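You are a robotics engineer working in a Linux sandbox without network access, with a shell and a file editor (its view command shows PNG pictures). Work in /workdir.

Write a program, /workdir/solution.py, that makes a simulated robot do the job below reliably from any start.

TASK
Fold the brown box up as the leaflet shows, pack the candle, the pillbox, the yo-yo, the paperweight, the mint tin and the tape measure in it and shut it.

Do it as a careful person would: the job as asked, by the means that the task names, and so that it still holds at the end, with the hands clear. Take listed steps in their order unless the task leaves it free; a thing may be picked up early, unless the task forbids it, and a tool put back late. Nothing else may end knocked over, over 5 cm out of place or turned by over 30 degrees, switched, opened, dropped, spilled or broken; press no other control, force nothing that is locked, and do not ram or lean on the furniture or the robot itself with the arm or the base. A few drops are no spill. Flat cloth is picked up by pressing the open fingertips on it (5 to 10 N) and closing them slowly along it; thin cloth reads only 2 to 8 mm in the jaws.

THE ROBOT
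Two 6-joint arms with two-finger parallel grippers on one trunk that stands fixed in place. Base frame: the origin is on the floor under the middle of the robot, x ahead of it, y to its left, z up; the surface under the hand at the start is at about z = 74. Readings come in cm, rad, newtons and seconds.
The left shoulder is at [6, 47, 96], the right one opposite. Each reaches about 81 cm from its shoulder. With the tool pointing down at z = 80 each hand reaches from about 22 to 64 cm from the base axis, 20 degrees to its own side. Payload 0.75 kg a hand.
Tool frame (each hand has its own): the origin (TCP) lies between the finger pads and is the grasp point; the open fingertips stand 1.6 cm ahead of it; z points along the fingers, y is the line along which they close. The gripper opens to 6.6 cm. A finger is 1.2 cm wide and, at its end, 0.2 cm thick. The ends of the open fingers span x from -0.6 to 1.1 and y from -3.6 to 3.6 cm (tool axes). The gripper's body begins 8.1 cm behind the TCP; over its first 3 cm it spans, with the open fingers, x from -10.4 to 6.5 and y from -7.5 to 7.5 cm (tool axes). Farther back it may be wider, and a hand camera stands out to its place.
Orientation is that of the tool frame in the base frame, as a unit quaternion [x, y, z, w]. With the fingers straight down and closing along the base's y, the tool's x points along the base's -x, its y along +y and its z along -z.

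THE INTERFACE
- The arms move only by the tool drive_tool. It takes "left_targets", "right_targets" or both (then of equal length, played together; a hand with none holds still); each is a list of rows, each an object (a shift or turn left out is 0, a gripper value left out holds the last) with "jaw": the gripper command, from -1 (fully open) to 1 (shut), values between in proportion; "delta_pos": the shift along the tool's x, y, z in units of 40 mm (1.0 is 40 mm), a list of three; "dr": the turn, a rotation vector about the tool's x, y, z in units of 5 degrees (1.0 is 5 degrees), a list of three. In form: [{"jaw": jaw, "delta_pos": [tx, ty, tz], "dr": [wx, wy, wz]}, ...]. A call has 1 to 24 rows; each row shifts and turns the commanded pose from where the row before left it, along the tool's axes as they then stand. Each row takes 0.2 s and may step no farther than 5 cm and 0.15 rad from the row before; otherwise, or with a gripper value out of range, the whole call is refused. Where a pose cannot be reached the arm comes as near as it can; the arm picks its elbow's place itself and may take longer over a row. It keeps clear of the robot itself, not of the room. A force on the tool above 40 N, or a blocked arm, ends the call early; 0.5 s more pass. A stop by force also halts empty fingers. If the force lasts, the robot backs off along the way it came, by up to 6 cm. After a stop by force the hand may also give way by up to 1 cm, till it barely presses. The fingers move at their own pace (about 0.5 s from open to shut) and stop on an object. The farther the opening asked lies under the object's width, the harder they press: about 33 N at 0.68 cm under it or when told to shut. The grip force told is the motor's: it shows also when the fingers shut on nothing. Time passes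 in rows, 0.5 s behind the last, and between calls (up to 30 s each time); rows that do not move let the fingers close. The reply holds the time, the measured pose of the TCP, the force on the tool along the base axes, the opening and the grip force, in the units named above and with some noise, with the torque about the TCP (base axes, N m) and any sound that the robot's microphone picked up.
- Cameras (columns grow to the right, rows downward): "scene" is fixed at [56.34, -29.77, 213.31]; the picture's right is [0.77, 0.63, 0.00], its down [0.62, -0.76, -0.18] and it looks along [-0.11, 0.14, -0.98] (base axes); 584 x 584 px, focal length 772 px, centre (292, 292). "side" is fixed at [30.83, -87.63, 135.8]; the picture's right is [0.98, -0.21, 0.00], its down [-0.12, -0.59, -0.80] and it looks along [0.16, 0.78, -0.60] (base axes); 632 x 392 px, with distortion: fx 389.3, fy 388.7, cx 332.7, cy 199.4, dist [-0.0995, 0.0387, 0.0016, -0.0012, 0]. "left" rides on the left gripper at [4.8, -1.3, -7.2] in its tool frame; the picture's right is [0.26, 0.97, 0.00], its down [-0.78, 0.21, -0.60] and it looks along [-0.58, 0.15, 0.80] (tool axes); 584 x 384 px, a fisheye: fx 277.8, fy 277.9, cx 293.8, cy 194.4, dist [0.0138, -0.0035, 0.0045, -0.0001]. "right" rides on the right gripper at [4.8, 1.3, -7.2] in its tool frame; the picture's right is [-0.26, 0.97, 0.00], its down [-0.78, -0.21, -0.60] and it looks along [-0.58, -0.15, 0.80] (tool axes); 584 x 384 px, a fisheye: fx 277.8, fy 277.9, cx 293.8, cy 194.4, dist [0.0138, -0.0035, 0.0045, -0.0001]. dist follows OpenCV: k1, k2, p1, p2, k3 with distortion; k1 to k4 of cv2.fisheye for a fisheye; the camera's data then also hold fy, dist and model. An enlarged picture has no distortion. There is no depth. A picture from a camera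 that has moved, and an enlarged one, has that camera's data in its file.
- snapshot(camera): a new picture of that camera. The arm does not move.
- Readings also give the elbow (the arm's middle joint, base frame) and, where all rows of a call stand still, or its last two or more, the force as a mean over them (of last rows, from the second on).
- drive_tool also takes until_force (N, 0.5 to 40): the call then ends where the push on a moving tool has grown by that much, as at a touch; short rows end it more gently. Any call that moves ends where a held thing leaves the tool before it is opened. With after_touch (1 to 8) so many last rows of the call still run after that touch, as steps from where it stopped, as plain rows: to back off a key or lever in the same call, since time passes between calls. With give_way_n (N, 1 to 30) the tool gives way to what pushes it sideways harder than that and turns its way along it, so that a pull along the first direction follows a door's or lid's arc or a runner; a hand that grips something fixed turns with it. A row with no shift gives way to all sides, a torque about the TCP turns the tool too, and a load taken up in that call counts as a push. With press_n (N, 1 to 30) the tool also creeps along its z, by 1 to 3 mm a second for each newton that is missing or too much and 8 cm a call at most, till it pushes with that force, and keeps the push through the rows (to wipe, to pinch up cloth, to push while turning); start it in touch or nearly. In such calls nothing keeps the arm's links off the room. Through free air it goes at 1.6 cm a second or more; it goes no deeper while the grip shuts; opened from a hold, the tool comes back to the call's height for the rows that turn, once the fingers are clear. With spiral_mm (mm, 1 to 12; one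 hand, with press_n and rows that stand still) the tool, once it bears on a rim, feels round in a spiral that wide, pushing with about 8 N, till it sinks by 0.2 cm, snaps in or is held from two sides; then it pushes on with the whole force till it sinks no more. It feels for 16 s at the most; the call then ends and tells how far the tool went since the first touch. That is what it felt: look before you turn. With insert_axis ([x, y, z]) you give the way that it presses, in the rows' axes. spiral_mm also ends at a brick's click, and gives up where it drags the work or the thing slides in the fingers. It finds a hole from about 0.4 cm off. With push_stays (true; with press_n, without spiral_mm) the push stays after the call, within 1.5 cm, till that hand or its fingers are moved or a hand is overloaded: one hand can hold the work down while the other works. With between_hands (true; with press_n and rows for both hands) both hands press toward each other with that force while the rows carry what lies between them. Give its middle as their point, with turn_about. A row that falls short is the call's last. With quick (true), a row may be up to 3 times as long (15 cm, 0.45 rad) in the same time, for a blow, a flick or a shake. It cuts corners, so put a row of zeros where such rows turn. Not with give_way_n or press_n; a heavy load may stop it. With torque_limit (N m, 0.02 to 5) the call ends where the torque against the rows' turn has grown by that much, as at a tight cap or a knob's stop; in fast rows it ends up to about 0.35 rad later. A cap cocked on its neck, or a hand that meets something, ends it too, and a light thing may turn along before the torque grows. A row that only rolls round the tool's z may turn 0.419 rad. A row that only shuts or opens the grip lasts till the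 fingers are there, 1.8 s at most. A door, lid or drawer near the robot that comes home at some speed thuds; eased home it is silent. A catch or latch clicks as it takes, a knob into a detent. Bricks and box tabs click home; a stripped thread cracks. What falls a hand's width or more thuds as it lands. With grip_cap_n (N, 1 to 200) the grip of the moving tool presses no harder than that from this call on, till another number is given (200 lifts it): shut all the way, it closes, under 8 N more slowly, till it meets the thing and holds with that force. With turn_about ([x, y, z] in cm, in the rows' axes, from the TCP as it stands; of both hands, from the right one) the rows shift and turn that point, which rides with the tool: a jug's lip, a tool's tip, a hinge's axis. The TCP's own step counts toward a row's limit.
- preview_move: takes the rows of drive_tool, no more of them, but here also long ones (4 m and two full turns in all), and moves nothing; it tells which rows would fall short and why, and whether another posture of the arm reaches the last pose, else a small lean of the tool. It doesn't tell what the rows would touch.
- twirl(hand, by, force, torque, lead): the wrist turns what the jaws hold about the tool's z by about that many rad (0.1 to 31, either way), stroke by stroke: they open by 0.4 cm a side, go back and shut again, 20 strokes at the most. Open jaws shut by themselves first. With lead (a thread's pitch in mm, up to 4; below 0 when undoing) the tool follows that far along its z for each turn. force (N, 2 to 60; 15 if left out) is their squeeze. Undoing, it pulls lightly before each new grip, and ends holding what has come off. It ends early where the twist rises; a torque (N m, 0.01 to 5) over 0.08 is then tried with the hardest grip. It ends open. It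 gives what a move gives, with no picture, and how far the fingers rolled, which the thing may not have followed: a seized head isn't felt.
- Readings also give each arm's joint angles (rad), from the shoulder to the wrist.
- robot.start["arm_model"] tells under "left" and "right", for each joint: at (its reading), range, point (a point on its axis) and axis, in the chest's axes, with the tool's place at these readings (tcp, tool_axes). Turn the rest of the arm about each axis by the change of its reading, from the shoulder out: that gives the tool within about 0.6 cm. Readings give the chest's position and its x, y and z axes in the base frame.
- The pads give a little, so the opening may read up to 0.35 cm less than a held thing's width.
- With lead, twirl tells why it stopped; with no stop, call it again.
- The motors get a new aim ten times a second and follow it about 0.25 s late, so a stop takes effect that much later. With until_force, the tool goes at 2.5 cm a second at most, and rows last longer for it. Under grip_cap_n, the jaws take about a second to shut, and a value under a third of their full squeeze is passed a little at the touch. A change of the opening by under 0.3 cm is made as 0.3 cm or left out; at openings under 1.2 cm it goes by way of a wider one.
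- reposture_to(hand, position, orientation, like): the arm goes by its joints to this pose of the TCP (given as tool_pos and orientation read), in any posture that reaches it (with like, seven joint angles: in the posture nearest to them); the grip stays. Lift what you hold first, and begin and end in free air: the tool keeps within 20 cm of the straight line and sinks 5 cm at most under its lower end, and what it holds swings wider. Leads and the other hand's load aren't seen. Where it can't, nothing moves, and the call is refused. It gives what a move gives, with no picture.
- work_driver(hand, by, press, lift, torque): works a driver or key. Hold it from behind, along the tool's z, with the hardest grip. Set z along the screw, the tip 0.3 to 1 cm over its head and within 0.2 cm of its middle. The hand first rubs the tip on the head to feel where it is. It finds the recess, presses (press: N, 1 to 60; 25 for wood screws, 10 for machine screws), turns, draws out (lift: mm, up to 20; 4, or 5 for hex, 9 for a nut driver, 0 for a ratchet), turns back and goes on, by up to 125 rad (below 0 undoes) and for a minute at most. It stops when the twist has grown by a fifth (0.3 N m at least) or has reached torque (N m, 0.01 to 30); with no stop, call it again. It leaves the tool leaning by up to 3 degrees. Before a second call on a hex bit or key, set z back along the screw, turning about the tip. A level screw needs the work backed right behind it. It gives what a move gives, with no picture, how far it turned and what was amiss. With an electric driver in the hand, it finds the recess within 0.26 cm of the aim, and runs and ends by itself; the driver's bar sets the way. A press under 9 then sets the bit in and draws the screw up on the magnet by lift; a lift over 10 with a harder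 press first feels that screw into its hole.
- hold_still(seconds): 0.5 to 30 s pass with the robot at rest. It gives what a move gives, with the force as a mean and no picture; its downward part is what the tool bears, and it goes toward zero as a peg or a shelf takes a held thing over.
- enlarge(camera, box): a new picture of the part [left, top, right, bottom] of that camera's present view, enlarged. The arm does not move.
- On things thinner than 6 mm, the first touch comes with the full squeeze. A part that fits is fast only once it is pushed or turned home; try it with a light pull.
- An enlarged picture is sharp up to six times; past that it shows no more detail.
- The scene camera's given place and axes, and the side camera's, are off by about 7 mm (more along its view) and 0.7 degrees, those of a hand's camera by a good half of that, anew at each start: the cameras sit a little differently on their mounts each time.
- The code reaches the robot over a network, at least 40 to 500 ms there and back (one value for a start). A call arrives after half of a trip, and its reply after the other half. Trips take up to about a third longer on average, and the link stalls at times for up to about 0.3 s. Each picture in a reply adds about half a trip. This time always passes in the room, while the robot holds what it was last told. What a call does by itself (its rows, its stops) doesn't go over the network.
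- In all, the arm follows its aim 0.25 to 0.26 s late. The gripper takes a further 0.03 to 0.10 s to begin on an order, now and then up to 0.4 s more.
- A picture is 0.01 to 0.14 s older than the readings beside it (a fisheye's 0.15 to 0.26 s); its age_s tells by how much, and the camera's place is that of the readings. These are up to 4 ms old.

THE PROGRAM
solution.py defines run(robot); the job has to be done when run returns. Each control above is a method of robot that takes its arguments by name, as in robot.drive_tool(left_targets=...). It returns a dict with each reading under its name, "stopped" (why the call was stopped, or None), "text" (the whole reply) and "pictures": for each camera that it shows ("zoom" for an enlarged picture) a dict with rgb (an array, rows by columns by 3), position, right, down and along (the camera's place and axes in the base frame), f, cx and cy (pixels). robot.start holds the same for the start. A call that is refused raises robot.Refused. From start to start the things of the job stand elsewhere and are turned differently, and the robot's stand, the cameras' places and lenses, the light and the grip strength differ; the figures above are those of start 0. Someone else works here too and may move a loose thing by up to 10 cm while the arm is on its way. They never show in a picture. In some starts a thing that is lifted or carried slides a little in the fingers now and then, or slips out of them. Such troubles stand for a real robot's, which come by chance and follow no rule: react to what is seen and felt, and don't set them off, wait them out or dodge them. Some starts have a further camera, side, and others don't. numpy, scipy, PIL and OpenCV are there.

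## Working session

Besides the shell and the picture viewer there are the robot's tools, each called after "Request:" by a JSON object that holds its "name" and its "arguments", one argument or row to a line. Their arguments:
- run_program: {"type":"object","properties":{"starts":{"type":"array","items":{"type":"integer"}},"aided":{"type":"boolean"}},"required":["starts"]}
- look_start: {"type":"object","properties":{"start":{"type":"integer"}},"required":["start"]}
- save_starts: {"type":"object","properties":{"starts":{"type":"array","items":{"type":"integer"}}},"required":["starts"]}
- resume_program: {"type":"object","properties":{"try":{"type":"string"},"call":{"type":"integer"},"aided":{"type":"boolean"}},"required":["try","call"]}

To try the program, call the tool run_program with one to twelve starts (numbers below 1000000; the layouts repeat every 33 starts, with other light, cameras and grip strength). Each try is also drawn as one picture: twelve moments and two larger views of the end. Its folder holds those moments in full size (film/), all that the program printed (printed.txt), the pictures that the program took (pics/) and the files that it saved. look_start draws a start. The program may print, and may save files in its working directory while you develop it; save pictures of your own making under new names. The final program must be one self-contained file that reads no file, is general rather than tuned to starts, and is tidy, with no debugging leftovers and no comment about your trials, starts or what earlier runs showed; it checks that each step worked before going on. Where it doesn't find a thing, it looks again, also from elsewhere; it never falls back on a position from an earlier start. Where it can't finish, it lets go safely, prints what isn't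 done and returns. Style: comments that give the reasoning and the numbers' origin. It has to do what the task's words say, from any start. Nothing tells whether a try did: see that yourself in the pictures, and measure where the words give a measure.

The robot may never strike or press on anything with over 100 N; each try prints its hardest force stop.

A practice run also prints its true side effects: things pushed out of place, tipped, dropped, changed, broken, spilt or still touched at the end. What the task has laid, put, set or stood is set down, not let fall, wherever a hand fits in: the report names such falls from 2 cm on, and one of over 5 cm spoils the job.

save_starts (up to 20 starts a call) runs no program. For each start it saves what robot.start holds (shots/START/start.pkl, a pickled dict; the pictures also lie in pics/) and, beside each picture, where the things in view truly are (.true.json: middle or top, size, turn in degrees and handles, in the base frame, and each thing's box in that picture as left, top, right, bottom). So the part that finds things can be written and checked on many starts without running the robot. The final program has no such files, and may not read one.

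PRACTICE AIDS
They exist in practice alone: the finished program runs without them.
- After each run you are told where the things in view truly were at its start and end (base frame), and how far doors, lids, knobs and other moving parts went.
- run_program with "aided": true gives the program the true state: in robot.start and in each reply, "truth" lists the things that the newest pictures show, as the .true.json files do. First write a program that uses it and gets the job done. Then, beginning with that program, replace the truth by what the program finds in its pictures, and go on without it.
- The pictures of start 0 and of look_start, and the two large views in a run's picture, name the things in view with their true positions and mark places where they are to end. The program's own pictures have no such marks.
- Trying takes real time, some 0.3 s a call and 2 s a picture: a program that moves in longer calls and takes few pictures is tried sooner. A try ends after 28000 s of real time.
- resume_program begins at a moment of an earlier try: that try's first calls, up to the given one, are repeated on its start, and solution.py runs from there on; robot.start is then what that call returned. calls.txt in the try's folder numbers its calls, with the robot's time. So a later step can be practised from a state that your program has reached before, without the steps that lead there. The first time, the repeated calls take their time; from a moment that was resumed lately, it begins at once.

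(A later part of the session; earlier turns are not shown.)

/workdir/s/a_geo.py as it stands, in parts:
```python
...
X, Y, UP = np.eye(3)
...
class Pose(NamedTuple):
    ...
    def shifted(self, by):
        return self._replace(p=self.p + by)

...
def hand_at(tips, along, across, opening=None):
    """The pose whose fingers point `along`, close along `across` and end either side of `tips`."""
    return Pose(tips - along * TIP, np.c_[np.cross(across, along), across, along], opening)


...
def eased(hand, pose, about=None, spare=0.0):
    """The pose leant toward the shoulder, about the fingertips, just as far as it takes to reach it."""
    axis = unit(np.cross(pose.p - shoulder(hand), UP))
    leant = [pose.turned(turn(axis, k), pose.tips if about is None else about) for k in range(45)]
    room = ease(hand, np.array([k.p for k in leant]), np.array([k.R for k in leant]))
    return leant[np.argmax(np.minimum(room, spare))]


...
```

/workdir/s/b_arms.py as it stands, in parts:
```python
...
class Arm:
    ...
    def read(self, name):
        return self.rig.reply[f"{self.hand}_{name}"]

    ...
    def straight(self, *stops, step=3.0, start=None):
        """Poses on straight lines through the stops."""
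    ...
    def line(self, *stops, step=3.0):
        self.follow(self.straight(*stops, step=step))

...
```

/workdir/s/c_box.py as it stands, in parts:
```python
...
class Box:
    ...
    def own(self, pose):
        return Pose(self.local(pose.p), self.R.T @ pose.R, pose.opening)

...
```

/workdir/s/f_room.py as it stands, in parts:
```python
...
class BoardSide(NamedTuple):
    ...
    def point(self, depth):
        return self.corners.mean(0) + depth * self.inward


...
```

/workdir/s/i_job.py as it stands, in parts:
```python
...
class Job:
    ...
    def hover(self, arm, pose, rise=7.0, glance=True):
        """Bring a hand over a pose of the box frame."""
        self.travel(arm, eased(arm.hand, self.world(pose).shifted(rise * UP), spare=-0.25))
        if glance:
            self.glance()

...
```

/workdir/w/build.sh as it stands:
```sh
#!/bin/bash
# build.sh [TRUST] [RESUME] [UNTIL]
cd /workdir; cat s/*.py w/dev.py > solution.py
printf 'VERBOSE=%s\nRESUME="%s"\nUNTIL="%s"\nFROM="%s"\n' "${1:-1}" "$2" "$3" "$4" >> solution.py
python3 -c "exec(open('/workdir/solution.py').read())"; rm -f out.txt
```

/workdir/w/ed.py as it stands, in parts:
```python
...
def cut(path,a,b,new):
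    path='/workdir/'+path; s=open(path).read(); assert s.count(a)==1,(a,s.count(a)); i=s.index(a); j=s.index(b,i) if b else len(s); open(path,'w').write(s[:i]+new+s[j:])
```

```bash
cd /workdir && cat s/f_room.py; sed -n 735,854p s/g_steps.py
```

```text
# ------------------------------------------------------------------------------------------ the table's map

CARD_WARMTH = 0.46      # how much warmer card is than the grey table, under any light
BOARD_TOP, THING_TOP, BASKET_TOP = 0.9, 3.6, 7.6       # heights over the table
COMMON_GROUND = vec(38, -10, TABLE)     # about where the box has to stand for the steps that take both hands


def neutral_of(view, seen):
    """Warmth and lightness of the table, the commonest bright and colourless surface in a view."""
    warm, light = warmth(view)[seen], lightness(view)[seen]
    plain = (abs(warm) < 0.25) & (light > np.percentile(light, 35))
    counts, edges = np.histogram(warm[plain], 25, (-0.25, 0.25))
    common = plain & (abs(warm - edges[counts.argmax()] - 0.01) < 0.03)
    return np.median(warm[common]), np.median(light[common])


def find_box(camera, box, turns):
    """Slide the box's silhouette over the card-coloured parts of the table, turned by each of `turns`."""
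    grid = Grid((0, -90), (90, 45), 0.5)
    view, seen = grid.view(camera, TABLE), ~camera.misses(grid.points(TABLE))
    neutral, table_light = neutral_of(view, seen)
    card = np.clip((warmth(view) - neutral) / CARD_WARMTH * 2 - 1, -1, 1)
    card[~seen | ((card < 0) & (lightness(view) < table_light - 0.7))] = 0      # the robot hides what lies there
    patch = Grid(box.origin[:2] - 40, box.origin[:2] + 40.1, grid.cell)
    shape = box.cast(camera.p, unit(patch.points(TABLE) - camera.p))[1] >= 0
    rim = morph(shape, cv2.MORPH_DILATE, 4) & ~shape
    # The rim weighs as much as the shape, so a stretch of wooden floor scores nothing.
    template = (shape / shape.sum() - rim / rim.sum()).astype(np.float32)
    best = (-np.inf,)
    for angle in turns:
        turned = cv2.warpAffine(template, cv2.getRotationMatrix2D((80, 80), -float(angle), 1), (161, 161))
        score = cv2.filter2D(card.astype(np.float32), -1, turned, borderType=cv2.BORDER_CONSTANT)
        cell = np.unravel_index(score.argmax(), score.shape)
        best = max(best, (score[cell], *grid.xy[cell], angle))
    score, x, y, angle = best
    return box.moved((x, y, TABLE), (box.yaw + angle + 180) % 360 - 180), score


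def parts_of(mask):
    """The connected parts of a mask, largest first."""
    count, labels, stats, _ = cv2.connectedComponentsWithStats(mask.astype(np.uint8))
    return [labels == k for k in sorted(range(1, count), key=lambda k: -stats[k, cv2.CC_STAT_AREA])]


def filled(shape, corners):
    return cv2.fillPoly(np.zeros(shape, np.uint8), [np.round(corners).astype(np.int32)], 1) > 0


def points_of(mask):
    return cv2.findNonZero(mask.astype(np.uint8))


class BoardSide(NamedTuple):
    """One side of the board; its corners lie on the table, the one nearer to the robot first."""
    corners: np.ndarray

    @property
    def inward(self):
        return np.cross(UP, unit(self.corners[1] - self.corners[0]))

    def point(self, depth):
        return self.corners.mean(0) + depth * self.inward


class Room:
    """Where the table ends and how high the things on it stand."""
    LEVELS = vec(0, 1.6, 4.2, 6.2, 8.3, 11, 15, 20)

    def __init__(self, cameras, blank):
        """The pictures differ in where the arms stand; the brightest of them shows each spot."""
        self.caution = 0.0      # room that is asked on top, after a move was refused
        grid = self.grid = Grid((5, -85), (90, 65), 0.4)
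        views = np.array([grid.view(camera, TABLE) for camera in cameras])
        behind = np.array([camera.misses(grid.points(TABLE)) for camera in cameras])
        brightest = (np.array([blur(lightness(view), 2) for view in views]) - 9 * behind).argmax(0)
        view, seen = np.take_along_axis(views, brightest[None, ..., None], 0)[0], ~behind.all(0)
        self.in_view = -grid.distance_to(cameras[0].shows(cameras[0].project(grid.points(TABLE))))
        self.neutral, self.light = neutral_of(view, seen)
        warm, light = blur(warmth(view), 1) - self.neutral, lightness(view) - self.light
        on_blank = morph(panel_under(blank.local(grid.points(TABLE))[..., :2]) >= 0, cv2.MORPH_DILATE, 5)

        # The board is dark blue throughout, unlike the shaded folds of a light blue cloth.
        blue = [part for part in parts_of(morph(seen & (warm < -0.25), cv2.MORPH_CLOSE, 1))
                if np.percentile(light[part], 90) < -0.12]
        board = filled(seen.shape, cv2.boxPoints(cv2.minAreaRect(points_of(blue[0])))) if blue else seen & False
        self.off_board = grid.distance_to(board)
        open_ground = morph(seen, cv2.MORPH_ERODE, 2) & ~on_blank & (self.off_board > 1.5)

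        # The table's near edge is the line that best parts its grey from the wooden floor and the robot's stand.
        near = open_ground & (abs(grid.xy[..., 1]) < 45) & (grid.xy[..., 0] < 55)
        votes, lines = np.where((abs(warm) < 0.12) & (light > -0.45), 1, -1)[near], []
        for heading in range(-70, 71, 2):
            inward = vec(cos(heading), sin(heading))
            below, marks = np.histogram(grid.xy[near] @ inward, np.arange(0, 40, grid.cell), weights=votes)
            lines.append((np.cumsum(below).min() + votes[grid.xy[near] @ inward < 0].sum(),
                          marks[np.cumsum(below).argmin() + 1], *inward))
        self.edge = vec(*min(lines)[1:])
        in_reach = (abs(grid.xy - (48, -5)) < (22, 55)).all(-1) & (self.in_view > 0) & (self.support(grid.xy) > 2)
        self.hidden = grid.points(TABLE)[in_reach & ~seen][::12]

        # Leaflet and baskets are cream-coloured, a little warmer than the table even where that is shaded.
        standing = open_ground & (abs(warm) > 0.055) & (self.support(grid.xy) > 2)
        self.height = np.select([self.off_board < -1.8, board], [THING_TOP, BOARD_TOP], 0.0)
        brown = morph(warm > 0.2, cv2.MORPH_OPEN, 2)
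        for part in parts_of(morph(morph(standing, cv2.MORPH_OPEN, 1), cv2.MORPH_CLOSE, 2)):
            if part.sum() * grid.cell ** 2 > 25:
                part = filled(part.shape, cv2.convexHull(points_of(part)))
                if len(parts_of(part & brown)) > 4:
                    # The leaflet, known by its many drawings, leans back: it rises by 1.3 cm a cm at most.
                    self.height[part] = (1 + 1.3 * grid.cell * np.cumsum(part, axis=1))[part]
                else:
                    self.height[morph(part, cv2.MORPH_DILATE, 3)] = BASKET_TOP
        self.clear = np.array([grid.distance_to(self.height > max(level - 0.6, 0)) for level in self.LEVELS])

    def support(self, points):
        """How far inside the table's edge the points lie."""
        return points[..., :2] @ self.edge[1:] - self.edge[0]

    def clearance(self, points):
        """Level distance from each point to the nearest thing that stands as high."""
        level = np.clip(np.searchsorted(self.LEVELS, points[..., 2] - TABLE, "right") - 1, 0, None)
        cells = np.clip(np.round(self.grid.cells(points)), 0, vec(*self.height.shape[::-1]) - 1).astype(int)
        return self.clear[level, cells[..., 1], cells[..., 0]]

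    def ease(self, hand, p, R):
        return np.minimum(ease(hand, p, R), self.clearance(outline_of(p, R)).min(-1) - 0.8) - self.caution

    def board_side(self):
        """The side of the board that lies farthest to the robot's right."""
        corners = cv2.boxPoints(cv2.minAreaRect(self.grid.xy[self.off_board < 0].astype(np.float32)))
        side = min(zip(corners, np.roll(corners, 1, 0)), key=lambda ends: ends[0][1] + ends[1][1])
        return BoardSide(np.c_[sorted(side, key=lambda corner: corner[0]), [TABLE] * 2])

    def board_aside(self):
        """If the board covers the ground that both hands reach: where that side has to go, and the board's length."""
        if self.grid.look_up(self.off_board, COMMON_GROUND) > 4:
            return None
        side, board = self.board_side(), self.grid.points(TABLE + THING_TOP + 1)[self.off_board < 0]
        # With 12 cm the box has room; much more would take the things out of the left hand's reach.
        shifts = np.outer(np.linspace(0, (COMMON_GROUND - side.point(0)) @ side.inward + 12, 17), side.inward)
        free = [self.clearance(board + k).min() > -1 and self.support(board + k).mean() > 5 for k in shifts[1:]]
        return BoardSide(side.corners + shifts[np.cumprod(free).sum()]), np.ptp(board @ side.inward)


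class Need(NamedTuple):
    """What a step asks of one arm: any one of the ways, each a few key poses in the box frame."""
    hand: str
    ways: dict

    def room_at(self, places):
        return np.max([places.ease(self.hand, poses) for poses in self.ways.values()], 0)


class InView(NamedTuple):
    """What a step asks of the scene camera: to see most of these points of the box frame."""
    points: np.ndarray

    def room_at(self, places):
        """A lack counts for little, since a good view is not worth a cramped arm."""
        inside = places.room.grid.look_up(places.room.in_view, places.points(self.points))
        return np.maximum(np.median(inside, 1) - 1.5, -0.4)


class Places:
    """Many places for the box, judged all at once."""

    def __init__(self, room, origins, yaws):
        self.room, self.origins, self.yaws = room, origins, yaws
        self.R = turn(UP, yaws)

    def points(self, local):
        return self.origins[:, None] + local @ np.swapaxes(self.R, 1, 2)

    def only(self, chosen):
        return Places(self.room, self.origins[chosen], self.yaws[chosen])

    def footing(self, box):
        """Room round the box; its floor and side walls have to lie on the table."""
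        edges = self.points(box.local(box.edges()[::4]))
        off_platform = np.where(edges[..., 2] > TABLE + 1, edges[..., 0] - PLATFORM, 9)    # flat card passes under it
        clear = np.minimum(self.room.clearance(edges), off_platform).min(1) - 0.6
        reach = HALF_WIDTH + (4.2 if box.angles["near side"] < 50 else 0)
        feet = [(-reach, 0, 0)] + [(-9, y, 0) for y in (-8, 8)] + [(-7, -26, 0)]
        return np.minimum(clear, self.room.support(self.points(np.array(feet))).min(1))

    def ease(self, hand, poses):
        p = self.points(np.array([pose.p for pose in poses]))
        R = self.R[:, None] @ np.array([pose.R for pose in poses])
        return np.fmin(self.room.ease(hand, p, R).min(1), wrist_ease(inverse(hand, p, R)))

    def suit(self, needs):
        return np.min([np.full(len(self.yaws), 9.0)] + [need.room_at(self) for need in needs], 0)


def place_of(room, box):
    return Places(room, box.origin[None], vec(box.yaw))


def best_way(room, box, need):
    """The first way that has room enough, or else the roomiest."""
    here = place_of(room, box)
    return max(need.ways, key=lambda way: min(here.ease(need.hand, need.ways[way])[0], 0.5))


def better_place(room, box, needs, later, carry):
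    """Where to move the box for `needs`, with an eye on `later`; None if it is as well off where it is."""
    here = place_of(room, box)
    now = min(here.suit(needs)[0], here.footing(box)[0] + 1)
    if now >= 0:
        return None
    yaws = np.arange(-60, 36, 4.0) if carry.turns else box.yaw
    x, y, yaw = (k.ravel() for k in np.meshgrid(np.arange(26, 50.0), np.arange(-38, -4.0), yaws))
    places = Places(room, np.c_[x, y, np.full_like(x, TABLE)], yaw)
    least = min(here.footing(box)[0], 0.3) - 0.3
    for share in (1, 0.75, 0.5, 0.25):      # the way there has to be as free as the place itself
        on_the_way = Places(room, box.origin + (places.origins - box.origin) * share,
                            box.yaw + (places.yaws - box.yaw) * share)
        places = places.only(on_the_way.footing(box) >= least)
        if not len(places.yaws):
            return None
    suit = np.minimum(places.suit(needs + [carry.need]), places.footing(box) + 1)
    trip = np.linalg.norm(places.origins - box.origin, axis=1) + abs(places.yaws - box.yaw) / 4
    best = np.argmax(np.minimum(suit, 1.5) + 0.3 * np.clip(places.suit(later), -4, 1) - 0.02 * trip)
    return box.moved(places.origins[best], places.yaws[best]) if suit[best] > now + 0.3 else None
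            # Let go of, the lid would spring against the hand and shove the box, so it is eased open again.
            job.left.back_off()
            reached = np.argmin([np.linalg.norm(pose.p - arm.pose().p) for pose in swing])
            arm.follow(swing[reached::-1])
            arm.line(behind)
            job.box = job.box.folded(SPRUNG)
            raise
        arm.line(arm.goal.shifted(-4 * arm.goal.R[:, 2]))

    def steer(self, job, arm, way):
        arm.unload()
        arm.line(arm.goal.shifted(job.box.R @ vec(0, 7, 5)))
        # The right hand holds the lid close to its hinge, where 1 cm makes 11 degrees. So the left comes in high,
        # and goes down along the lid's arc.
        arc = [job.world(self.presser(lid, -5, 6, way, 2)) for lid in (51, 58, 66)]
        high = [eased(arm.hand, pose) for pose in (arc[0].shifted(9 * job.box.R @ Y), *arc[:2])]
        arm.travel(high[0], 10)
        arm.line(high[1])
        arm.line(high[2], arc[2], step=1)
        arm.settle(0.15, 2)
        arm.line(job.world(self.presser(72, -5, 6, way)), step=0.6)
        start = np.clip(job.box.angles["tuck"] - 12, 30, 70)
        arm.line(job.world(self.nest(72, start, way)), step=0.6)
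        arm.follow(job.world(self.nest(72, tuck, way)) for tuck in np.linspace(start, self.TUCK, 12))
        arm.settle(0.1, 2)
        # The outer finger comes to lie on the front wall at about 82 degrees; the lid goes on down as it lets go.
        arm.follow(job.world(self.nest(lid, self.TUCK, way)) for lid in (*range(73, 84), 83))
        arm.line(job.world(self.presser(86, -12, 3, way)), job.world(self.presser(86, -12, 5.5, way)), step=0.6)
        self.press_home(job, way)

    def press_home(self, job, way):
        """The lid is pressed a little past level, since it springs back by 2 degrees."""
        job.left.line(job.world(self.presser(93.5, -12, 5.5, way)), step=0.4)
        job.rig.call("hold_still", seconds=10)      # the creases settle in this time
        job.left.line(job.world(self.presser(91, -12, 5.5, way, 3)), step=0.6)


class Carry:
    """Take the box to another place: by a side wall that stands, or by pressing on the floor and sliding it."""

    def __init__(self, room, box):
        ways = {}
        for end, s in ENDS.items():
            angle = box.angles[f"{end} side"]
            grip = PANELS[f"{end} side"].hinge + 2.5 * vec(s * cos(angle), 0, sin(angle))
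            ways.update({("grip", end, k): [hand_at(grip, -UP, k * X, 3)] for k in (-1, 1) if angle > 62})
        self.turns = bool(ways)     # a pressed blank drags on the table too much for the fingertips to turn it
        spots = () if ways else (0,) if max(box.angles[f"{end} side"] for end in ENDS) > 20 else (-5, -11, 2)
        ways.update({("press", y, k): [hand_at(vec(0, y, CARD), -UP, turn(UP, k) @ Y, 2.4)]
                     for y in spots for k in (0, 90, -90)})
        here = {way: place_of(room, box).ease("right", poses)[0] for way, poses in ways.items()}
        self.need = Need("right", {way: ways[way] for way in ways if here[way] >= min(max(here.values()), 0)})

    def run(self, job, place):
        arm, ways = job.right, self.need.ways
        both = Places(job.room, np.array([job.box.origin, place.origin]), vec(job.box.yaw, place.yaw))
        way = max(ways, key=lambda k: min(both.ease("right", ways[k]).min(), 0.5))
        pose = ways[way][0]
        job.hover(arm, pose)
        arm.line(job.world(pose), step=1.5)
        goal = place.world(pose.opened(None))
        if self.turns:
            arm.grip(0)
            # The pads set the wall's angle. It is left leaning out a little, or a lid wing could land on its rim.
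            root, outward = PANELS[f"{way[1]} side"].hinge, turn(Y, 4 * ENDS[way[1]])
            goal = place.world(pose.opened(None).shifted(X * (root - pose.tips)).turned(outward, root))
        else:
            arm.bear(19)
        job.box = place
        arm.line(goal, step=1)
        arm.settle(0.2)
        arm.unload()
        arm.grip(pose.opening)


class SlideBoard(Step):
    """Push the board along by an edge, with whatever stands on it, till its right-hand side lies at `goal`.

    It clings to the table too well to be dragged by a press on its top."""

    def __init__(self, name, goal, length):
        self.name, self.goal, self.length = name, goal, length

    def done(self, job):
        job.survey_anew()
        side = job.room.board_side()
        turned = side.inward @ self.goal.inward < cos(12)
        return not turned and np.linalg.norm(side.point(self.length / 2) - self.goal.point(self.length / 2)) < 2.2

    def needs(self, box):
        return []

    def run(self, job):
        overlap = HALF_DEPTH + 1 - job.box.local(self.goal.corners)[:, 1].min()
        if overlap > 0:
            self.push_box(job, job.right, overlap + 1.5)
            return
        side = job.room.board_side()
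        # Spread fingertips keep the laden board straight. The left hand has to roll to reach, so it uses one.
        away = (self.goal.point(0) - side.point(0)) @ side.inward > 0
        arm, edge, sign, opening = (job.right, 0, 1, WIDE) if away else (job.left, self.length, -1, 1.3)
        start, end = (eased(arm.hand, hand_at(k.point(edge - sign * gap) + 0.45 * UP,
                                              sign * k.inward * sin(20) - UP * cos(20),
                                              np.cross(UP, k.inward), opening), spare=1)
                      for k, gap in ((side, 2), (self.goal, 0.3)))
        job.hover(arm, job.box.own(start), glance=False)
        arm.line(start.shifted(UP))
        arm.settle(0.12)
        arm.line(start, end, step=0.7)
        arm.line(end.shifted((end.p - arm.pose().p) * (1, 1, 0)), step=0.7)     # the drag holds the soft arm back
        arm.line(arm.goal.shifted(-3 * end.R[:, 2]))

    @staticmethod
    def push_box(job, arm, by):
        """The box stands where the board belongs; it is pushed back by its stiff front wall."""
        start = hand_at(vec(0, HALF_DEPTH + 2.5, RIM - 1.5), -UP, -X, WIDE)
        job.hover(arm, start)
        arm.line(job.world(start))
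        arm.line(*(job.world(start.shifted(-k * Y)) for k in (by + 1.5, by - 0.5)), step=0.7)
        job.box = job.box.moved(job.box.point(-by * Y), job.box.yaw)
```

```bash
cd /workdir && cat w/t70.py; cat w/mock.py; timeout 300 python3 w/t70.py 3 17 | tail -30; sed -n 1,60p s/c_box.py
```

```text
import sys
args=sys.argv[1:]; sys.argv=sys.argv[:1]
src=open('/workdir/w/mock.py').read().split("if __name__=='__main__'")[0]; exec(src)
n=int(args[0])
for d in map(float,args[1:]):
    st,T=start(n); r=Robot(st); j=Mock(r); j.T=T; r.cmd={a.hand:a.sent[:2] for a in j.rig.arms}; j.log=[]
    way=vec(cos(50),sin(50))
    for k in KINDS: T[k.name]['centre']=list(vec(*T[k.name]['centre'])+np.r_[way*d,0])
    def map_room(s=j):
        Job.map_room(s); R=s.room; xy=R.grid.xy
        old=R.off_board<2; R.height[old]=0
        c=vec(42.9,-2.05)+way*d; u=(xy-c)@way; v=(xy-c)@vec(-way[1],way[0]); board=(abs(u)<14)&(abs(v)<9.5)
        R.off_board=R.grid.distance_to(board); R.height=np.maximum(R.height,np.select([R.off_board < -1.8, board], [THING_TOP, BOARD_TOP], 0.0))
        R.clear = np.array([R.grid.distance_to(R.height > max(level - 0.6, 0)) for level in R.LEVELS])
        cv2.imwrite('/workdir/w/o.png',cv2.resize((np.clip(R.height/10,0,1)*200+40*(R.support(xy)>0)).astype(np.uint8).T[::-1,::-1],None,fx=2,fy=2,interpolation=0))
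    j.map_room=map_room
    j.run()
    print(d,f't{r.t:.0f} n{r.n}',' '.join(j.log),'| BAD',' '.join(f'{k}:{a:.1f}/{b:.1f}' for k,(a,b) in r.worst.items() if a<-.8 or b<0 and k[:4]!='Pack'),'| GAP',' '.join(f'{k}:{g:.1f}' for k,g in r.gaps.items() if g<0))
exec(open('/workdir/w/load.py').read())
DEAD_BAND=DEAD_BAND*0; DEAD_BAND_PER_SAG=DEAD_BAND; SOFTNESS=SOFTNESS*0
class Robot:
    class Refused(Exception): pass
    def __init__(s,st):
        s.start=st; s.r=dict(st); s.t=0; s.n=0; s.worst={}; s.gaps={}; s.tag=''; s.room=None
    def drive_tool(s,quick=False,grip_cap_n=None,**k):
        (key,rows),=k.items(); h=key[:-8]; p,R=s.cmd[h]; assert 1<=len(rows)<=24
        for r in rows:
            d=vec(*r['delta_pos'])*4; w=np.radians(vec(*r['dr'])*5); m=3 if quick else 1; assert np.linalg.norm(d)<=5*m and np.linalg.norm(w)<=.15*m
            p=p+R@d; R=R@spin(w); e=ease(h,p,R); c=s.room.clearance(outline_of(p,R)).min() if s.room else 9
            o=s.worst.get(s.tag,(9,9)); s.worst[s.tag]=(min(o[0],e),min(o[1],c))
            oh='left' if h=='right' else 'right'; g=gap_between(body_of(h,inverse(h,p,R),(1-r['jaw'])*3.3),body_of(oh,inverse(oh,*s.cmd[oh]),s.r[oh+'_width'])); s.gaps[s.tag]=min(s.gaps.get(s.tag,9),g)
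        s.cmd[h]=(p,R); q=inverse(h,p,R); q=q+sag_of(h,q); p,R=forward(h,q)[:2]; s.t+=.2*len(rows)+.8; s.n+=1
        s.r.update({h+'_tool_pos':p,h+'_orientation':Rotation.from_matrix(R).as_quat(),h+'_joint angles':np.insert(q,2,0),h+'_width':max((1-r['jaw'])*3.3,5.3*(s.tag[:4]=='Fold' and r['jaw']==1 and grip_cap_n!=20)),h+'_ft_force':[0,0,35],'stopped':None,'text':'','time_s':s.t}); return s.r
    def hold_still(s,seconds): s.t+=seconds; return s.r
class Mock(Job):
    def note(s,t): pass
    def find_blank(s): pass
    def survey(s):
        t=s.T['brown box']; s.box=s.blank=Box((*t['centre'][:2],74),t['yaw']%360-180); s.overviews=[s.whole]; s.map_room(); s.rig.robot.room=s.room
    def calibrate(s,arm):
        ps=[eased(arm.hand,s.world(k),spare=1) for k in view_poses(arm.hand)]; ok=[p for p in ps if s.room.ease(arm.hand,p.p,p.R)>=0]; s.log.append(f'cal{len(ok)}'); s.rig.robot.tag='cal'
        for p in ok: s.travel(arm,p)
    def box_has_moved(s): return False
    def find_things(s):
        if not hasattr(s,'things'): s.things={k.name:Thing(k,vec(*s.T[k.name]['centre'][:2],74.9),s.T[k.name]['yaw']+90*(k.period==60)) for k in KINDS}
        s.things={n:(t._replace(foot=cell_of(s.box,t.kind),heading=s.box.yaw+90) if n in s.step.set_in else t) for n,t in s.things.items()}
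        return dict(s.things)
    def way(s,need):
        w=super().way(need); e=place_of(s.room,s.box).ease(need.hand,need.ways[w])[0]
        if e<0: s.log.append(f'[{s.rig.robot.tag} {e:.1f}]')
        return w
    def work_through(s,step,later):
        s.step=step; s.rig.robot.tag=type(step).__name__[:6]+''.join(w[0] for w in step.name.split()[-3:]); super().work_through(step,later)
    def look(s,hinges=(),earlier=None):
        s.clear_view(s.surround(1),s.right); A=s.box.angles; st=getattr(s,'step',None)
        if not hinges: return
        if isinstance(st,Fold): h=hinges[0]; A[h]=17 if A[h]<9 else 37 if A[h]<30 and st.bend_to>100 else st.wanted+6
        elif isinstance(st,Ear): A[hinges[1]]=65
        elif isinstance(st,RaiseFront): A.update({'front wall':41,'wall top':30})
        elif isinstance(st,RollFront): A.update(ROLLED); s.rig.clicks=2
        elif isinstance(st,BackEars): A.update({h:92 for h in hinges})
        elif isinstance(st,RaiseBack): A['back wall']=30
        elif isinstance(st,Shut): A.update({'back wall':90,'lid':90})
_c=Carry.run
def cr(self,job,place):
    job.log.append(f'{job.rig.robot.tag}>({place.origin[0]:.0f},{place.origin[1]:.0f},{place.yaw:.0f})'); t=job.rig.robot.tag; job.rig.robot.tag='carry'; _c(self,job,place); job.rig.robot.tag=t
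Carry.run=cr
def take(self,job,thing,move):
    a=job.arms[move.hand]; job.travel(a,move.pick.shifted(4.8*UP)); a.line(move.pick); a.line(move.raised,move.over,move.put); a.line(move.put.shifted(5*UP))
    R=move.put.R@move.pick.R.T; foot=move.put.p+R@(thing.foot-move.pick.p); old=job.things[thing.kind.name]; job.things[thing.kind.name]=Thing(old.kind,foot,old.heading+np.degrees(rotation_vector(R)[2]))
    job.log.append(f"{thing.kind.name[0]}{move.hand[0].upper()}{np.degrees(np.arccos(min(-move.pick.R[2,2],1))):.0f}"+('' if move.packs else f'({foot[0]:.0f},{foot[1]:.0f})'))
    if move.packs: self.set_in.add(thing.kind.name)
_pl=Transfer.plan
Pack.take=take; Pack.bring=lambda *a:None; Pack.tries=15
if __name__=='__main__':
  for n in map(int,sys.argv[1:]):
    st,T=start(n); r=Robot(st); j=Mock(r); j.T=T; r.cmd={a.hand:a.sent[:2] for a in j.rig.arms}; j.log=[]; t0=time.time(); j.run()
    print(n,f't{r.t:.0f} n{r.n} cpu{time.time()-t0:.0f}',' '.join(k for k in j.log if k!='cal8' and not re.match('[cpymt][LR]',k)),'maxpitch',max([int(re.match(r'..(\d+)',k)[1]) for k in j.log if re.match(r'[cpymt][LR]\d',k)],default=-1),'| BAD',' '.join(f'{k}:{a:.1f}/{b:.1f}' for k,(a,b) in r.worst.items() if a<-.8 or b<0 and k[:4]!='Pack'),'| GAP',' '.join(f'{k}:{g:.1f}' for k,g in r.gaps.items() if g<0))
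17.0 t1259 n528 cal6 cal>(33,-18,-53) cal8 Foldtns>(41,-24,-52) Foldtwt>(35,-20,-12) RollFriis>(35,-11,32) BackEatbe>(37,-12,16) mR25 cL25(52,0) cR25 pL25(52,0) pR20 yL25(52,0) yR25 pL25(52,0) pR20 tR25 Shutstl>(37,-11,-8) | BAD Foldtfw:-1.1/9.0 | GAP RollFriis:-0.2 RaiseBtbw:-0.9


# ----------------------------------------------------------------------------------------------- box model
# Box frame: origin under the middle of the floor, Y toward the front wall, X toward the "far" side (the box
# is worked with its front to the robot's left). Outlines are measured on the flat blank.

CARD = 0.3                          # thickness; every hinge lies in the middle of it
HALF_WIDTH, HALF_DEPTH = 10.15, 8.65
WALL, ROLL_TOP, INNER_WALL, BACK_WALL, LID = 4.51, 0.67, 4.29, 4.57, 16.28     # hinge to hinge or edge
RIM = 4.8                           # height of the rolled front wall
ENDS = {"far": 1, "near": -1}


class Panel(NamedTuple):
    parent: Optional[str]
    hinge: np.ndarray       # middle of the crease, on the flat blank
    out: np.ndarray         # direction from the crease to the free edge, on the flat blank
    outline: list           # counter-clockwise


def mirrored(points):
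    return [(-x, y) for x, y in points[::-1]]


def blank_panels():
    def panel(parent, x, y, out, outline):
        return Panel(parent, vec(x, y, CARD / 2), out, outline)

    def across(parent, y, out, half):
        return panel(parent, 0, y, out, half + mirrored(half))

    panels = {
        "floor": across(None, 0, Y, [(10.15, -8.65), (10.15, 8.65)]),
        "front wall": across("floor", 8.65, Y, [(10.2, 8.65), (10.33, 9.25), (10.33, 13.16)]),
        "wall top": across("front wall", 13.16, Y, [(9.92, 13.16), (9.92, 13.83)]),
        "inner wall": across("wall top", 13.83, Y, [(9.92, 13.83), (9.62, 18.12), (7.37, 18.12), (7.18, 18.43),
                                                    (4.08, 18.43), (3.88, 18.12)]),
        "back wall": across("floor", -8.65, -Y, [(10.19, -13.22), (10.19, -8.65)]),
        "lid": across("back wall", -13.22, -Y, [(9.66, -29.5), (9.66, -13.22)]),
        "tuck": across("lid", -29.5, -Y, [(8.08, -33.24), (9.28, -29.5)]),
    }
    for end, s in ENDS.items():
        flip = list if s > 0 else mirrored
        side = f"{end} side"
        panels[side] = panel("floor", 10.15 * s, 0, s * X, flip([(10.15, -8.3), (14.7, -8.3), (14.7, 8.3),
                                                                 (10.15, 8.3)]))
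        panels[f"{end} front ear"] = panel(side, 12.5 * s, 8.3, Y, flip([
            (10.52, 8.3), (14.51, 8.3), (14.51, 12.2), (13.52, 14.17), (10.52, 14.17)]))
        panels[f"{end} back ear"] = panel(side, 12.5 * s, -8.3, -Y, flip([
            (10.52, -8.3), (10.52, -13.63), (13.52, -13.63), (14.51, -11.62), (14.51, -8.3)]))
        panels[f"{end} wing"] = panel("lid", 9.66 * s, -22.5, s * X, flip([
            (9.66, -13.8), (9.66, -28.95), (13.45, -27.45), (13.45, -17.93), (12.47, -16.05), (11.52, -14.78),
            (10.61, -14.08)]))
    return panels


PANELS = blank_panels()
NAMES = list(PANELS)
HINGES = NAMES[1:]
CELL, CORNER = 0.04, vec(-16, -35)      # grain and origin of the blank's raster
```

```bash
cd /workdir && python3 - <<'EOF'
exec(open('w/ed.py').read())
cut('s/g_steps.py', "        # Spread fingertips keep the laden board straight.", "    @staticmethod\n    def push_box", '''        # Spread fingertips keep the laden board straight. The left hand has to roll to reach, so it keeps them close.
        away = (self.goal.point(0) - side.point(0)) @ side.inward > 0
        arm, edge, sign, opening = (job.right, 0, 1, 5.0) if away else (job.left, self.length, -1, 1.3)
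        high, low, end = (eased(arm.hand, hand_at(k.point(edge - sign * gap) + height * UP, -UP,
                                                  np.cross(UP, k.inward), opening), spare=1)
                          for k, gap, height in ((side, 4.5, 2), (side, 1.5, 0.55), (self.goal, 0.3, 0.55)))
        job.hover(arm, job.box.own(high), 5, glance=False)
        arm.line(high)
        # The fingertips have to stay within the board's thickness, and they jam if they touch the table.
        for pose in arm.straight(low, step=1.3) + arm.straight(end, step=2, start=low):
            arm.line(pose, step=0.7)
            arm.trim = np.clip(arm.trim + 0.7 * (pose.tips - arm.pose().tips) * UP, -1, 1)
        arm.line(arm.goal.shifted(-sign * side.inward), arm.goal.shifted(4 * UP - sign * side.inward))

''')
EOF
cat w/ed.py; sed -n 808,858p s/g_steps.py; grep -n "class Step" -A28 s/g_steps.py
```

```text
def sub(path,a,b):
    path='/workdir/'+path; s=open(path).read(); assert s.count(a)==1,(path,a,s.count(a)); open(path,'w').write(s.replace(a,b))
def cut(path,a,b,new):
    path='/workdir/'+path; s=open(path).read(); assert s.count(a)==1,(a,s.count(a)); i=s.index(a); j=s.index(b,i) if b else len(s); open(path,'w').write(s[:i]+new+s[j:])


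class SlideBoard(Step):
    """Push the board along by an edge, with whatever stands on it, till its right-hand side lies at `goal`.

    It clings to the table too well to be dragged by a press on its top."""

    def __init__(self, name, goal, length):
        self.name, self.goal, self.length = name, goal, length

    def done(self, job):
        job.survey_anew()
        side = job.room.board_side()
        turned = side.inward @ self.goal.inward < cos(12)
        return not turned and np.linalg.norm(side.point(self.length / 2) - self.goal.point(self.length / 2)) < 2.2

    def needs(self, box):
        return []

    def run(self, job):
        overlap = HALF_DEPTH + 1 - job.box.local(self.goal.corners)[:, 1].min()
        if overlap > 0:
            self.push_box(job, job.right, overlap + 1.5)
            return
        side = job.room.board_side()
        # Spread fingertips keep the laden board straight. The left hand has to roll to reach, so it keeps them close.
        away = (self.goal.point(0) - side.point(0)) @ side.inward > 0
        arm, edge, sign, opening = (job.right, 0, 1, 5.0) if away else (job.left, self.length, -1, 1.3)
        high, low, end = (eased(arm.hand, hand_at(k.point(edge - sign * gap) + height * UP, -UP,
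                                                  np.cross(UP, k.inward), opening), spare=1)
                          for k, gap, height in ((side, 4.5, 2), (side, 1.5, 0.55), (self.goal, 0.3, 0.55)))
        job.hover(arm, job.box.own(high), 5, glance=False)
        arm.line(high)
        # The fingertips have to stay within the board's thickness, and they jam if they touch the table.
        for pose in arm.straight(low, step=1.3) + arm.straight(end, step=2, start=low):
            arm.line(pose, step=0.7)
            arm.trim = np.clip(arm.trim + 0.7 * (pose.tips - arm.pose().tips) * UP, -1, 1)
        arm.line(arm.goal.shifted(-sign * side.inward), arm.goal.shifted(4 * UP - sign * side.inward))

    @staticmethod
    def push_box(job, arm, by):
        """The box stands where the board belongs; it is pushed back by its stiff front wall."""
        start = hand_at(vec(0, HALF_DEPTH + 2.5, RIM - 1.5), -UP, -X, WIDE)
        job.hover(arm, start)
        arm.line(job.world(start))
        arm.line(*(job.world(start.shifted(-k * Y)) for k in (by + 1.5, by - 0.5)), step=0.7)
        job.box = job.box.moved(job.box.point(-by * Y), job.box.yaw)
6:class Step:
7-    name = ""
8-    hinges = ()     # creases that the step may change a lot, in the order in which to look for them
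9-    tries = 4
10-
11-    def done(self, job):
12-        raise NotImplementedError
13-
14-    def will_do(self, job):
15-        """Whether the job can go on although the tries are used up."""
16-        return False
17-
18-    def due(self, box):
19-        """The step itself, or an earlier one that has come undone."""
20-        return self
21-
22-    def needs(self, box):
23-        raise NotImplementedError
24-
25-    def run(self, job):
26-        raise NotImplementedError
27-
28-
29-def blend(keys, count):
30-    """`count` + 1 rows spread evenly through a table of key rows."""
31-    places = np.linspace(0, len(keys) - 1, count + 1)
32-    return np.array([np.interp(places, range(len(keys)), column) for column in np.transpose(keys)]).T
33-
34-
```

```bash
cd /workdir && w/build.sh 1 "" "" ""
```

```text
(no output)
```

Request:
{"name": "run_program", "arguments": {
  "starts": [3,36,69],
  "aided": true
}}

```text
start 3: the program ran to its end; ended at 1792 s after 851 calls; force stops 4, the hardest at 40 N; side effects: favour board was pushed out of place; picture: runs/131_start3/film.png
truly, at the start (base frame, cm): brown box middle [27.2, -34.8, 74.1], turned 127.0 degrees; candle middle [52.2, 1.9, 76.2], turned 140.0 degrees; brown box inside top [27.1, -34.9, 74.3], turned 127.0 degrees; pillbox middle [45.3, 7.7, 75.8], turned 140.0 degrees; yo-yo middle [46.4, -5.0, 76.2], turned 140.0 degrees; paperweight middle [39.5, 0.8, 75.9], turned 140.0 degrees; mint tin middle [40.6, -11.8, 75.7], turned 140.0 degrees; tape measure middle [33.8, -5.9, 75.7], turned 140.0 degrees; brown box front wall middle [35.9, -28.2, 74.1], turned to -0.0 degrees (shut 90.0, open 0.0); brown box wall top middle [38.0, -26.7, 74.1], turned to -0.0 degrees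 (shut 90.0, open 0.0); brown box inner wall middle [40.0, -25.2, 74.1], turned to 0.0 degrees (shut 90.0, open 0.0); brown box left front ear middle [43.6, -38.0, 74.1], turned to -0.0 degrees (shut 90.0, open 0.0); brown box right front ear middle [28.7, -18.2, 74.1], turned to -0.0 degrees (shut 90.0, open 0.0); brown box left side middle [34.6, -44.7, 74.1], turned to 0.0 degrees (shut 90.0, open 0.0); brown box right side middle [19.7, -24.9, 74.1], turned to 0.0 degrees (shut 90.0, open 0.0); brown box back wall middle [18.4, -41.4, 74.1], turned to -0.0 degrees (shut 90.0, open 0.0)
truly, at the end (base frame, cm): brown box middle [35.2, -11.6, 74.2], turned -147.0 degrees; candle middle [62.6, 14.3, 76.2], turned 139.0 degrees; brown box inside top [35.3, -11.7, 74.3], turned -147.0 degrees; pillbox middle [55.4, 20.3, 75.8], turned 141.0 degrees; yo-yo middle [56.5, 7.2, 76.2], turned 139.0 degrees; paperweight middle [49.8, 13.2, 75.9], turned 141.0 degrees; mint tin middle [51.2, 1.0, 75.7], turned 140.0 degrees; tape measure middle [44.6, 6.8, 75.7], turned 141.0 degrees; brown box right back ear middle [33.6, -23.9, 76.6], turned to 63.8 degrees (shut 90.0, open 0.0); brown box right lid wing middle [37.3, -36.0, 74.2], turned to 1.0 degrees (shut 90.0, open 0.0); brown box right side middle [26.5, -17.1, 76.4], turned to 85.8 degrees (shut 90.0, open 0.0); brown box back wall middle [41.1, -20.8, 74.2], turned to -0.0 degrees (shut 90.0, open 0.0); brown box lid middle [46.7, -29.5, 74.1], turned to 0.0 degrees (shut 90.0, open 0.0); brown box inner wall middle [27.0, 1.3, 77.0], turned to -0.1 degrees (shut 90.0, open 0.0); brown box left front ear middle [36.6, 1.0, 76.6], turned to 59.1 degrees (shut 90.0, open 0.0); brown box lid flap middle [52.1,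 -37.9, 74.2], turned to 0.1 degrees (shut 90.0, open 0.0)
truly, parts that move: brown box front wall turns from 90 (shut) to 0 (open) degrees: -0 at the start, -1.5 to 91.2 on the way, 13.3 at the end; brown box wall top turns from 90 (shut) to 0 (open) degrees: -0 at the start, -0 to 46 on the way, 24.4 at the end; brown box inner wall turns from 90 (shut) to 0 (open) degrees: 0 at the start, -2.7 to 14.7 on the way, -0.1 at the end; brown box left front ear turns from 90 (shut) to 0 (open) degrees: -0 at the start, -68.2 to 119.9 on the way, 59.1 at the end; brown box right front ear turns from 90 (shut) to 0 (open) degrees: -0 at the start, -42.2 to 132.6 on the way, 65.2 at the end; brown box left side turns from 90 (shut) to 0 (open) degrees: 0 at the start, 0 to 157.6 on the way, 84.2 at the end; brown box right side turns from 90 (shut) to 0 (open) degrees: 0 at the start, 0 to 150 on the way, 85.8 at the end; brown box back wall turns from 90 (shut) to 0 (open) degrees: -0 at the start, -0.6 to 1.3 on the way, -0 at the end

start 36: the program ran to its end; ended at 2808 s after 1673 calls; force stops 9, the hardest at 52 N; side effects: none; picture: runs/131_start36/film.png
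truly, at the start (base frame, cm): brown box middle [27.2, -34.8, 74.1], turned 127.0 degrees; candle middle [52.2, 1.9, 76.2], turned 140.0 degrees; brown box inside top [27.1, -34.9, 74.3], turned 127.0 degrees; pillbox middle [45.3, 7.7, 75.8], turned 140.0 degrees; yo-yo middle [46.4, -5.0, 76.2], turned 140.0 degrees; paperweight middle [39.5, 0.8, 75.9], turned 140.0 degrees; mint tin middle [40.6, -11.8, 75.7], turned 140.0 degrees; tape measure middle [33.8, -5.9, 75.7], turned 140.0 degrees; blue kit board middle [42.9, -2.1, 74.4], turned 140.0 degrees; box leaflet middle [50.5, -56.6, 87.3], turned -149.0 degrees; brown box left front ear middle [43.6, -38.0, 74.1], turned to -0.0 degrees (shut 90.0, open 0.0); brown box left side middle [34.6, -44.7, 74.1], turned to 0.0 degrees (shut 90.0, open 0.0); brown box front wall middle [35.9, -28.2, 74.1], turned to -0.0 degrees (shut 90.0, open 0.0); brown box wall top middle [38.0, -26.7, 74.1], turned to -0.0 degrees (shut 90.0, open 0.0); brown box inner wall middle [40.0, -25.2, 74.1], turned to 0.0 degrees (shut 90.0, open 0.0); brown box right front ear middle [28.7, -18.2, 74.1], turned to -0.0 degrees (shut 90.0, open 0.0)
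truly, at the end (base frame, cm): brown box middle [35.0, -29.6, 74.1], turned 174.0 degrees; candle middle [28.0, -32.1, 75.6], turned -137.0 degrees; brown box inside top [35.0, -29.8, 74.3], turned 174.0 degrees; pillbox middle [28.9, -25.4, 75.2], turned 118.0 degrees; yo-yo middle [33.6, -33.2, 75.6], turned 104.0 degrees; paperweight middle [33.6, -26.3, 75.3], turned 115.0 degrees; mint tin middle [39.8, -33.2, 75.1], turned 86.0 degrees; tape measure middle [40.3, -26.8, 75.2], turned 92.0 degrees; box leaflet middle [50.5, -58.0, 87.3], turned -146.0 degrees; brown box back wall middle [34.1, -38.4, 76.4], turned to 87.2 degrees (shut 90.0, open 0.0); brown box left back ear middle [41.7, -38.7, 76.4], turned to 89.3 degrees (shut 90.0, open 0.0); brown box right back ear middle [26.6, -37.2, 76.4], turned to 89.3 degrees (shut 90.0, open 0.0); blue kit board middle [44.4, -1.6, 74.4], turned 140.0 degrees; brown box lid middle [34.9, -30.3, 78.6], turned to 93.1 degrees (shut 90.0, open 0.0); brown box left lid wing middle [44.6, -31.0, 76.9], turned to 90.2 degrees (shut 90.0, open 0.0); brown box left side middle [45.1, -30.7, 76.4], turned to 89.4 degrees (shut 90.0, open 0.0)
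truly, parts that move: brown box left front ear turns from 90 (shut) to 0 (open) degrees: -0 at the start, -33.8 to 126.8 on the way, 89.6 at the end; brown box left side turns from 90 (shut) to 0 (open) degrees: 0 at the start, 0 to 148 on the way, 89.4 at the end; brown box front wall turns from 90 (shut) to 0 (open) degrees: -0 at the start, -1.2 to 90.7 on the way, 89.4 at the end; brown box wall top turns from 90 (shut) to 0 (open) degrees: -0 at the start, -0.1 to 98.3 on the way, 90.9 at the end; brown box inner wall turns from 90 (shut) to 0 (open) degrees: 0 at the start, -0.7 to 109.4 on the way, 88.2 at the end; brown box right front ear turns from 90 (shut) to 0 (open) degrees: -0 at the start, -22.5 to 133.6 on the way, 89.6 at the end; brown box left back ear turns from 90 (shut) to 0 (open) degrees: 0 at the start, -33.8 to 172 on the way, 89.3 at the end; brown box left lid wing turns from 90 (shut) to 0 (open) degrees: 0 at the start, 0 to 164.9 on the way, 90.2 at the end

start 69: the program ran to its end; ended at 2405 s after 1307 calls; force stops 3, the hardest at 47 N; side effects: none; picture: runs/131_start69/film.png
truly, at the start (base frame, cm): brown box middle [27.2, -34.8, 74.1], turned 127.0 degrees; candle middle [52.2, 2.0, 76.2], turned 140.0 degrees; brown box inside top [27.1, -34.9, 74.3], turned 127.0 degrees; pillbox middle [45.3, 7.7, 75.8], turned 140.0 degrees; yo-yo middle [46.4, -4.9, 76.2], turned 140.0 degrees; paperweight middle [39.5, 0.8, 75.9], turned 140.0 degrees; mint tin middle [40.6, -11.8, 75.7], turned 140.0 degrees; tape measure middle [33.8, -5.9, 75.7], turned 140.0 degrees; blue kit board middle [42.9, -2.1, 74.4], turned 140.0 degrees; brown box left front ear middle [43.6, -38.0, 74.1], turned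 to -0.0 degrees (shut 90.0, open 0.0); brown box front wall middle [35.9, -28.2, 74.1], turned to -0.0 degrees (shut 90.0, open 0.0); brown box wall top middle [38.0, -26.7, 74.1], turned to -0.0 degrees (shut 90.0, open 0.0); brown box inner wall middle [40.0, -25.2, 74.1], turned to 0.0 degrees (shut 90.0, open 0.0); box leaflet middle [50.5, -56.6, 87.3], turned -149.0 degrees; brown box right front ear middle [28.7, -18.2, 74.1], turned to -0.0 degrees (shut 90.0, open 0.0); brown box left side middle [34.7, -44.7, 74.1], turned to 0.0 degrees (shut 90.0, open 0.0)
truly, at the end (base frame, cm): brown box middle [35.6, -29.6, 74.1], turned 178.0 degrees; candle middle [28.7, -31.8, 75.6], turned 107.0 degrees; brown box inside top [35.5, -29.7, 74.3], turned 178.0 degrees; pillbox middle [28.6, -25.7, 75.2], turned 91.0 degrees; yo-yo middle [34.1, -33.0, 75.6], turned 121.0 degrees; paperweight middle [34.5, -25.8, 75.3], turned 118.0 degrees; mint tin middle [40.8, -33.1, 75.1], turned 88.0 degrees; tape measure middle [41.5, -26.4, 75.2], turned 94.0 degrees; box leaflet middle [50.8, -60.4, 87.3], turned -145.0 degrees; brown box back wall middle [35.2, -38.3, 76.4], turned to 87.2 degrees (shut 90.0, open 0.0); brown box left back ear middle [42.8, -38.2, 76.4], turned to 89.4 degrees (shut 90.0, open 0.0); brown box right back ear middle [27.6, -37.6, 76.4], turned to 89.4 degrees (shut 90.0, open 0.0); blue kit board middle [45.0, -1.4, 74.4], turned 141.0 degrees; brown box lid middle [35.5, -30.3, 78.6], turned to 92.9 degrees (shut 90.0, open 0.0); brown box left lid wing middle [45.2, -30.3, 76.9], turned to 90.7 degrees (shut 90.0, open 0.0); brown box right lid wing middle [25.9, -29.6, 76.9], turned to 92.3 degrees (shut 90.0, open 0.0)
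truly, parts that move: brown box left front ear turns from 90 (shut) to 0 (open) degrees: -0 at the start, -27.8 to 120.5 on the way, 89.6 at the end; brown box front wall turns from 90 (shut) to 0 (open) degrees: -0 at the start, -0.1 to 95.6 on the way, 89.4 at the end; brown box wall top turns from 90 (shut) to 0 (open) degrees: -0 at the start, -0 to 98.5 on the way, 92.9 at the end; brown box inner wall turns from 90 (shut) to 0 (open) degrees: 0 at the start, -1.2 to 106.6 on the way, 86.2 at the end; brown box right front ear turns from 90 (shut) to 0 (open) degrees: -0 at the start, -33.1 to 137.4 on the way, 89.6 at the end; brown box left side turns from 90 (shut) to 0 (open) degrees: 0 at the start, 0 to 146.1 on the way, 89.6 at the end; brown box left back ear turns from 90 (shut) to 0 (open) degrees: 0 at the start, -27.8 to 172 on the way, 89.4 at the end; brown box left lid wing turns from 90 (shut) to 0 (open) degrees: 0 at the start, 0 to 172 on the way, 90.7 at the end
```

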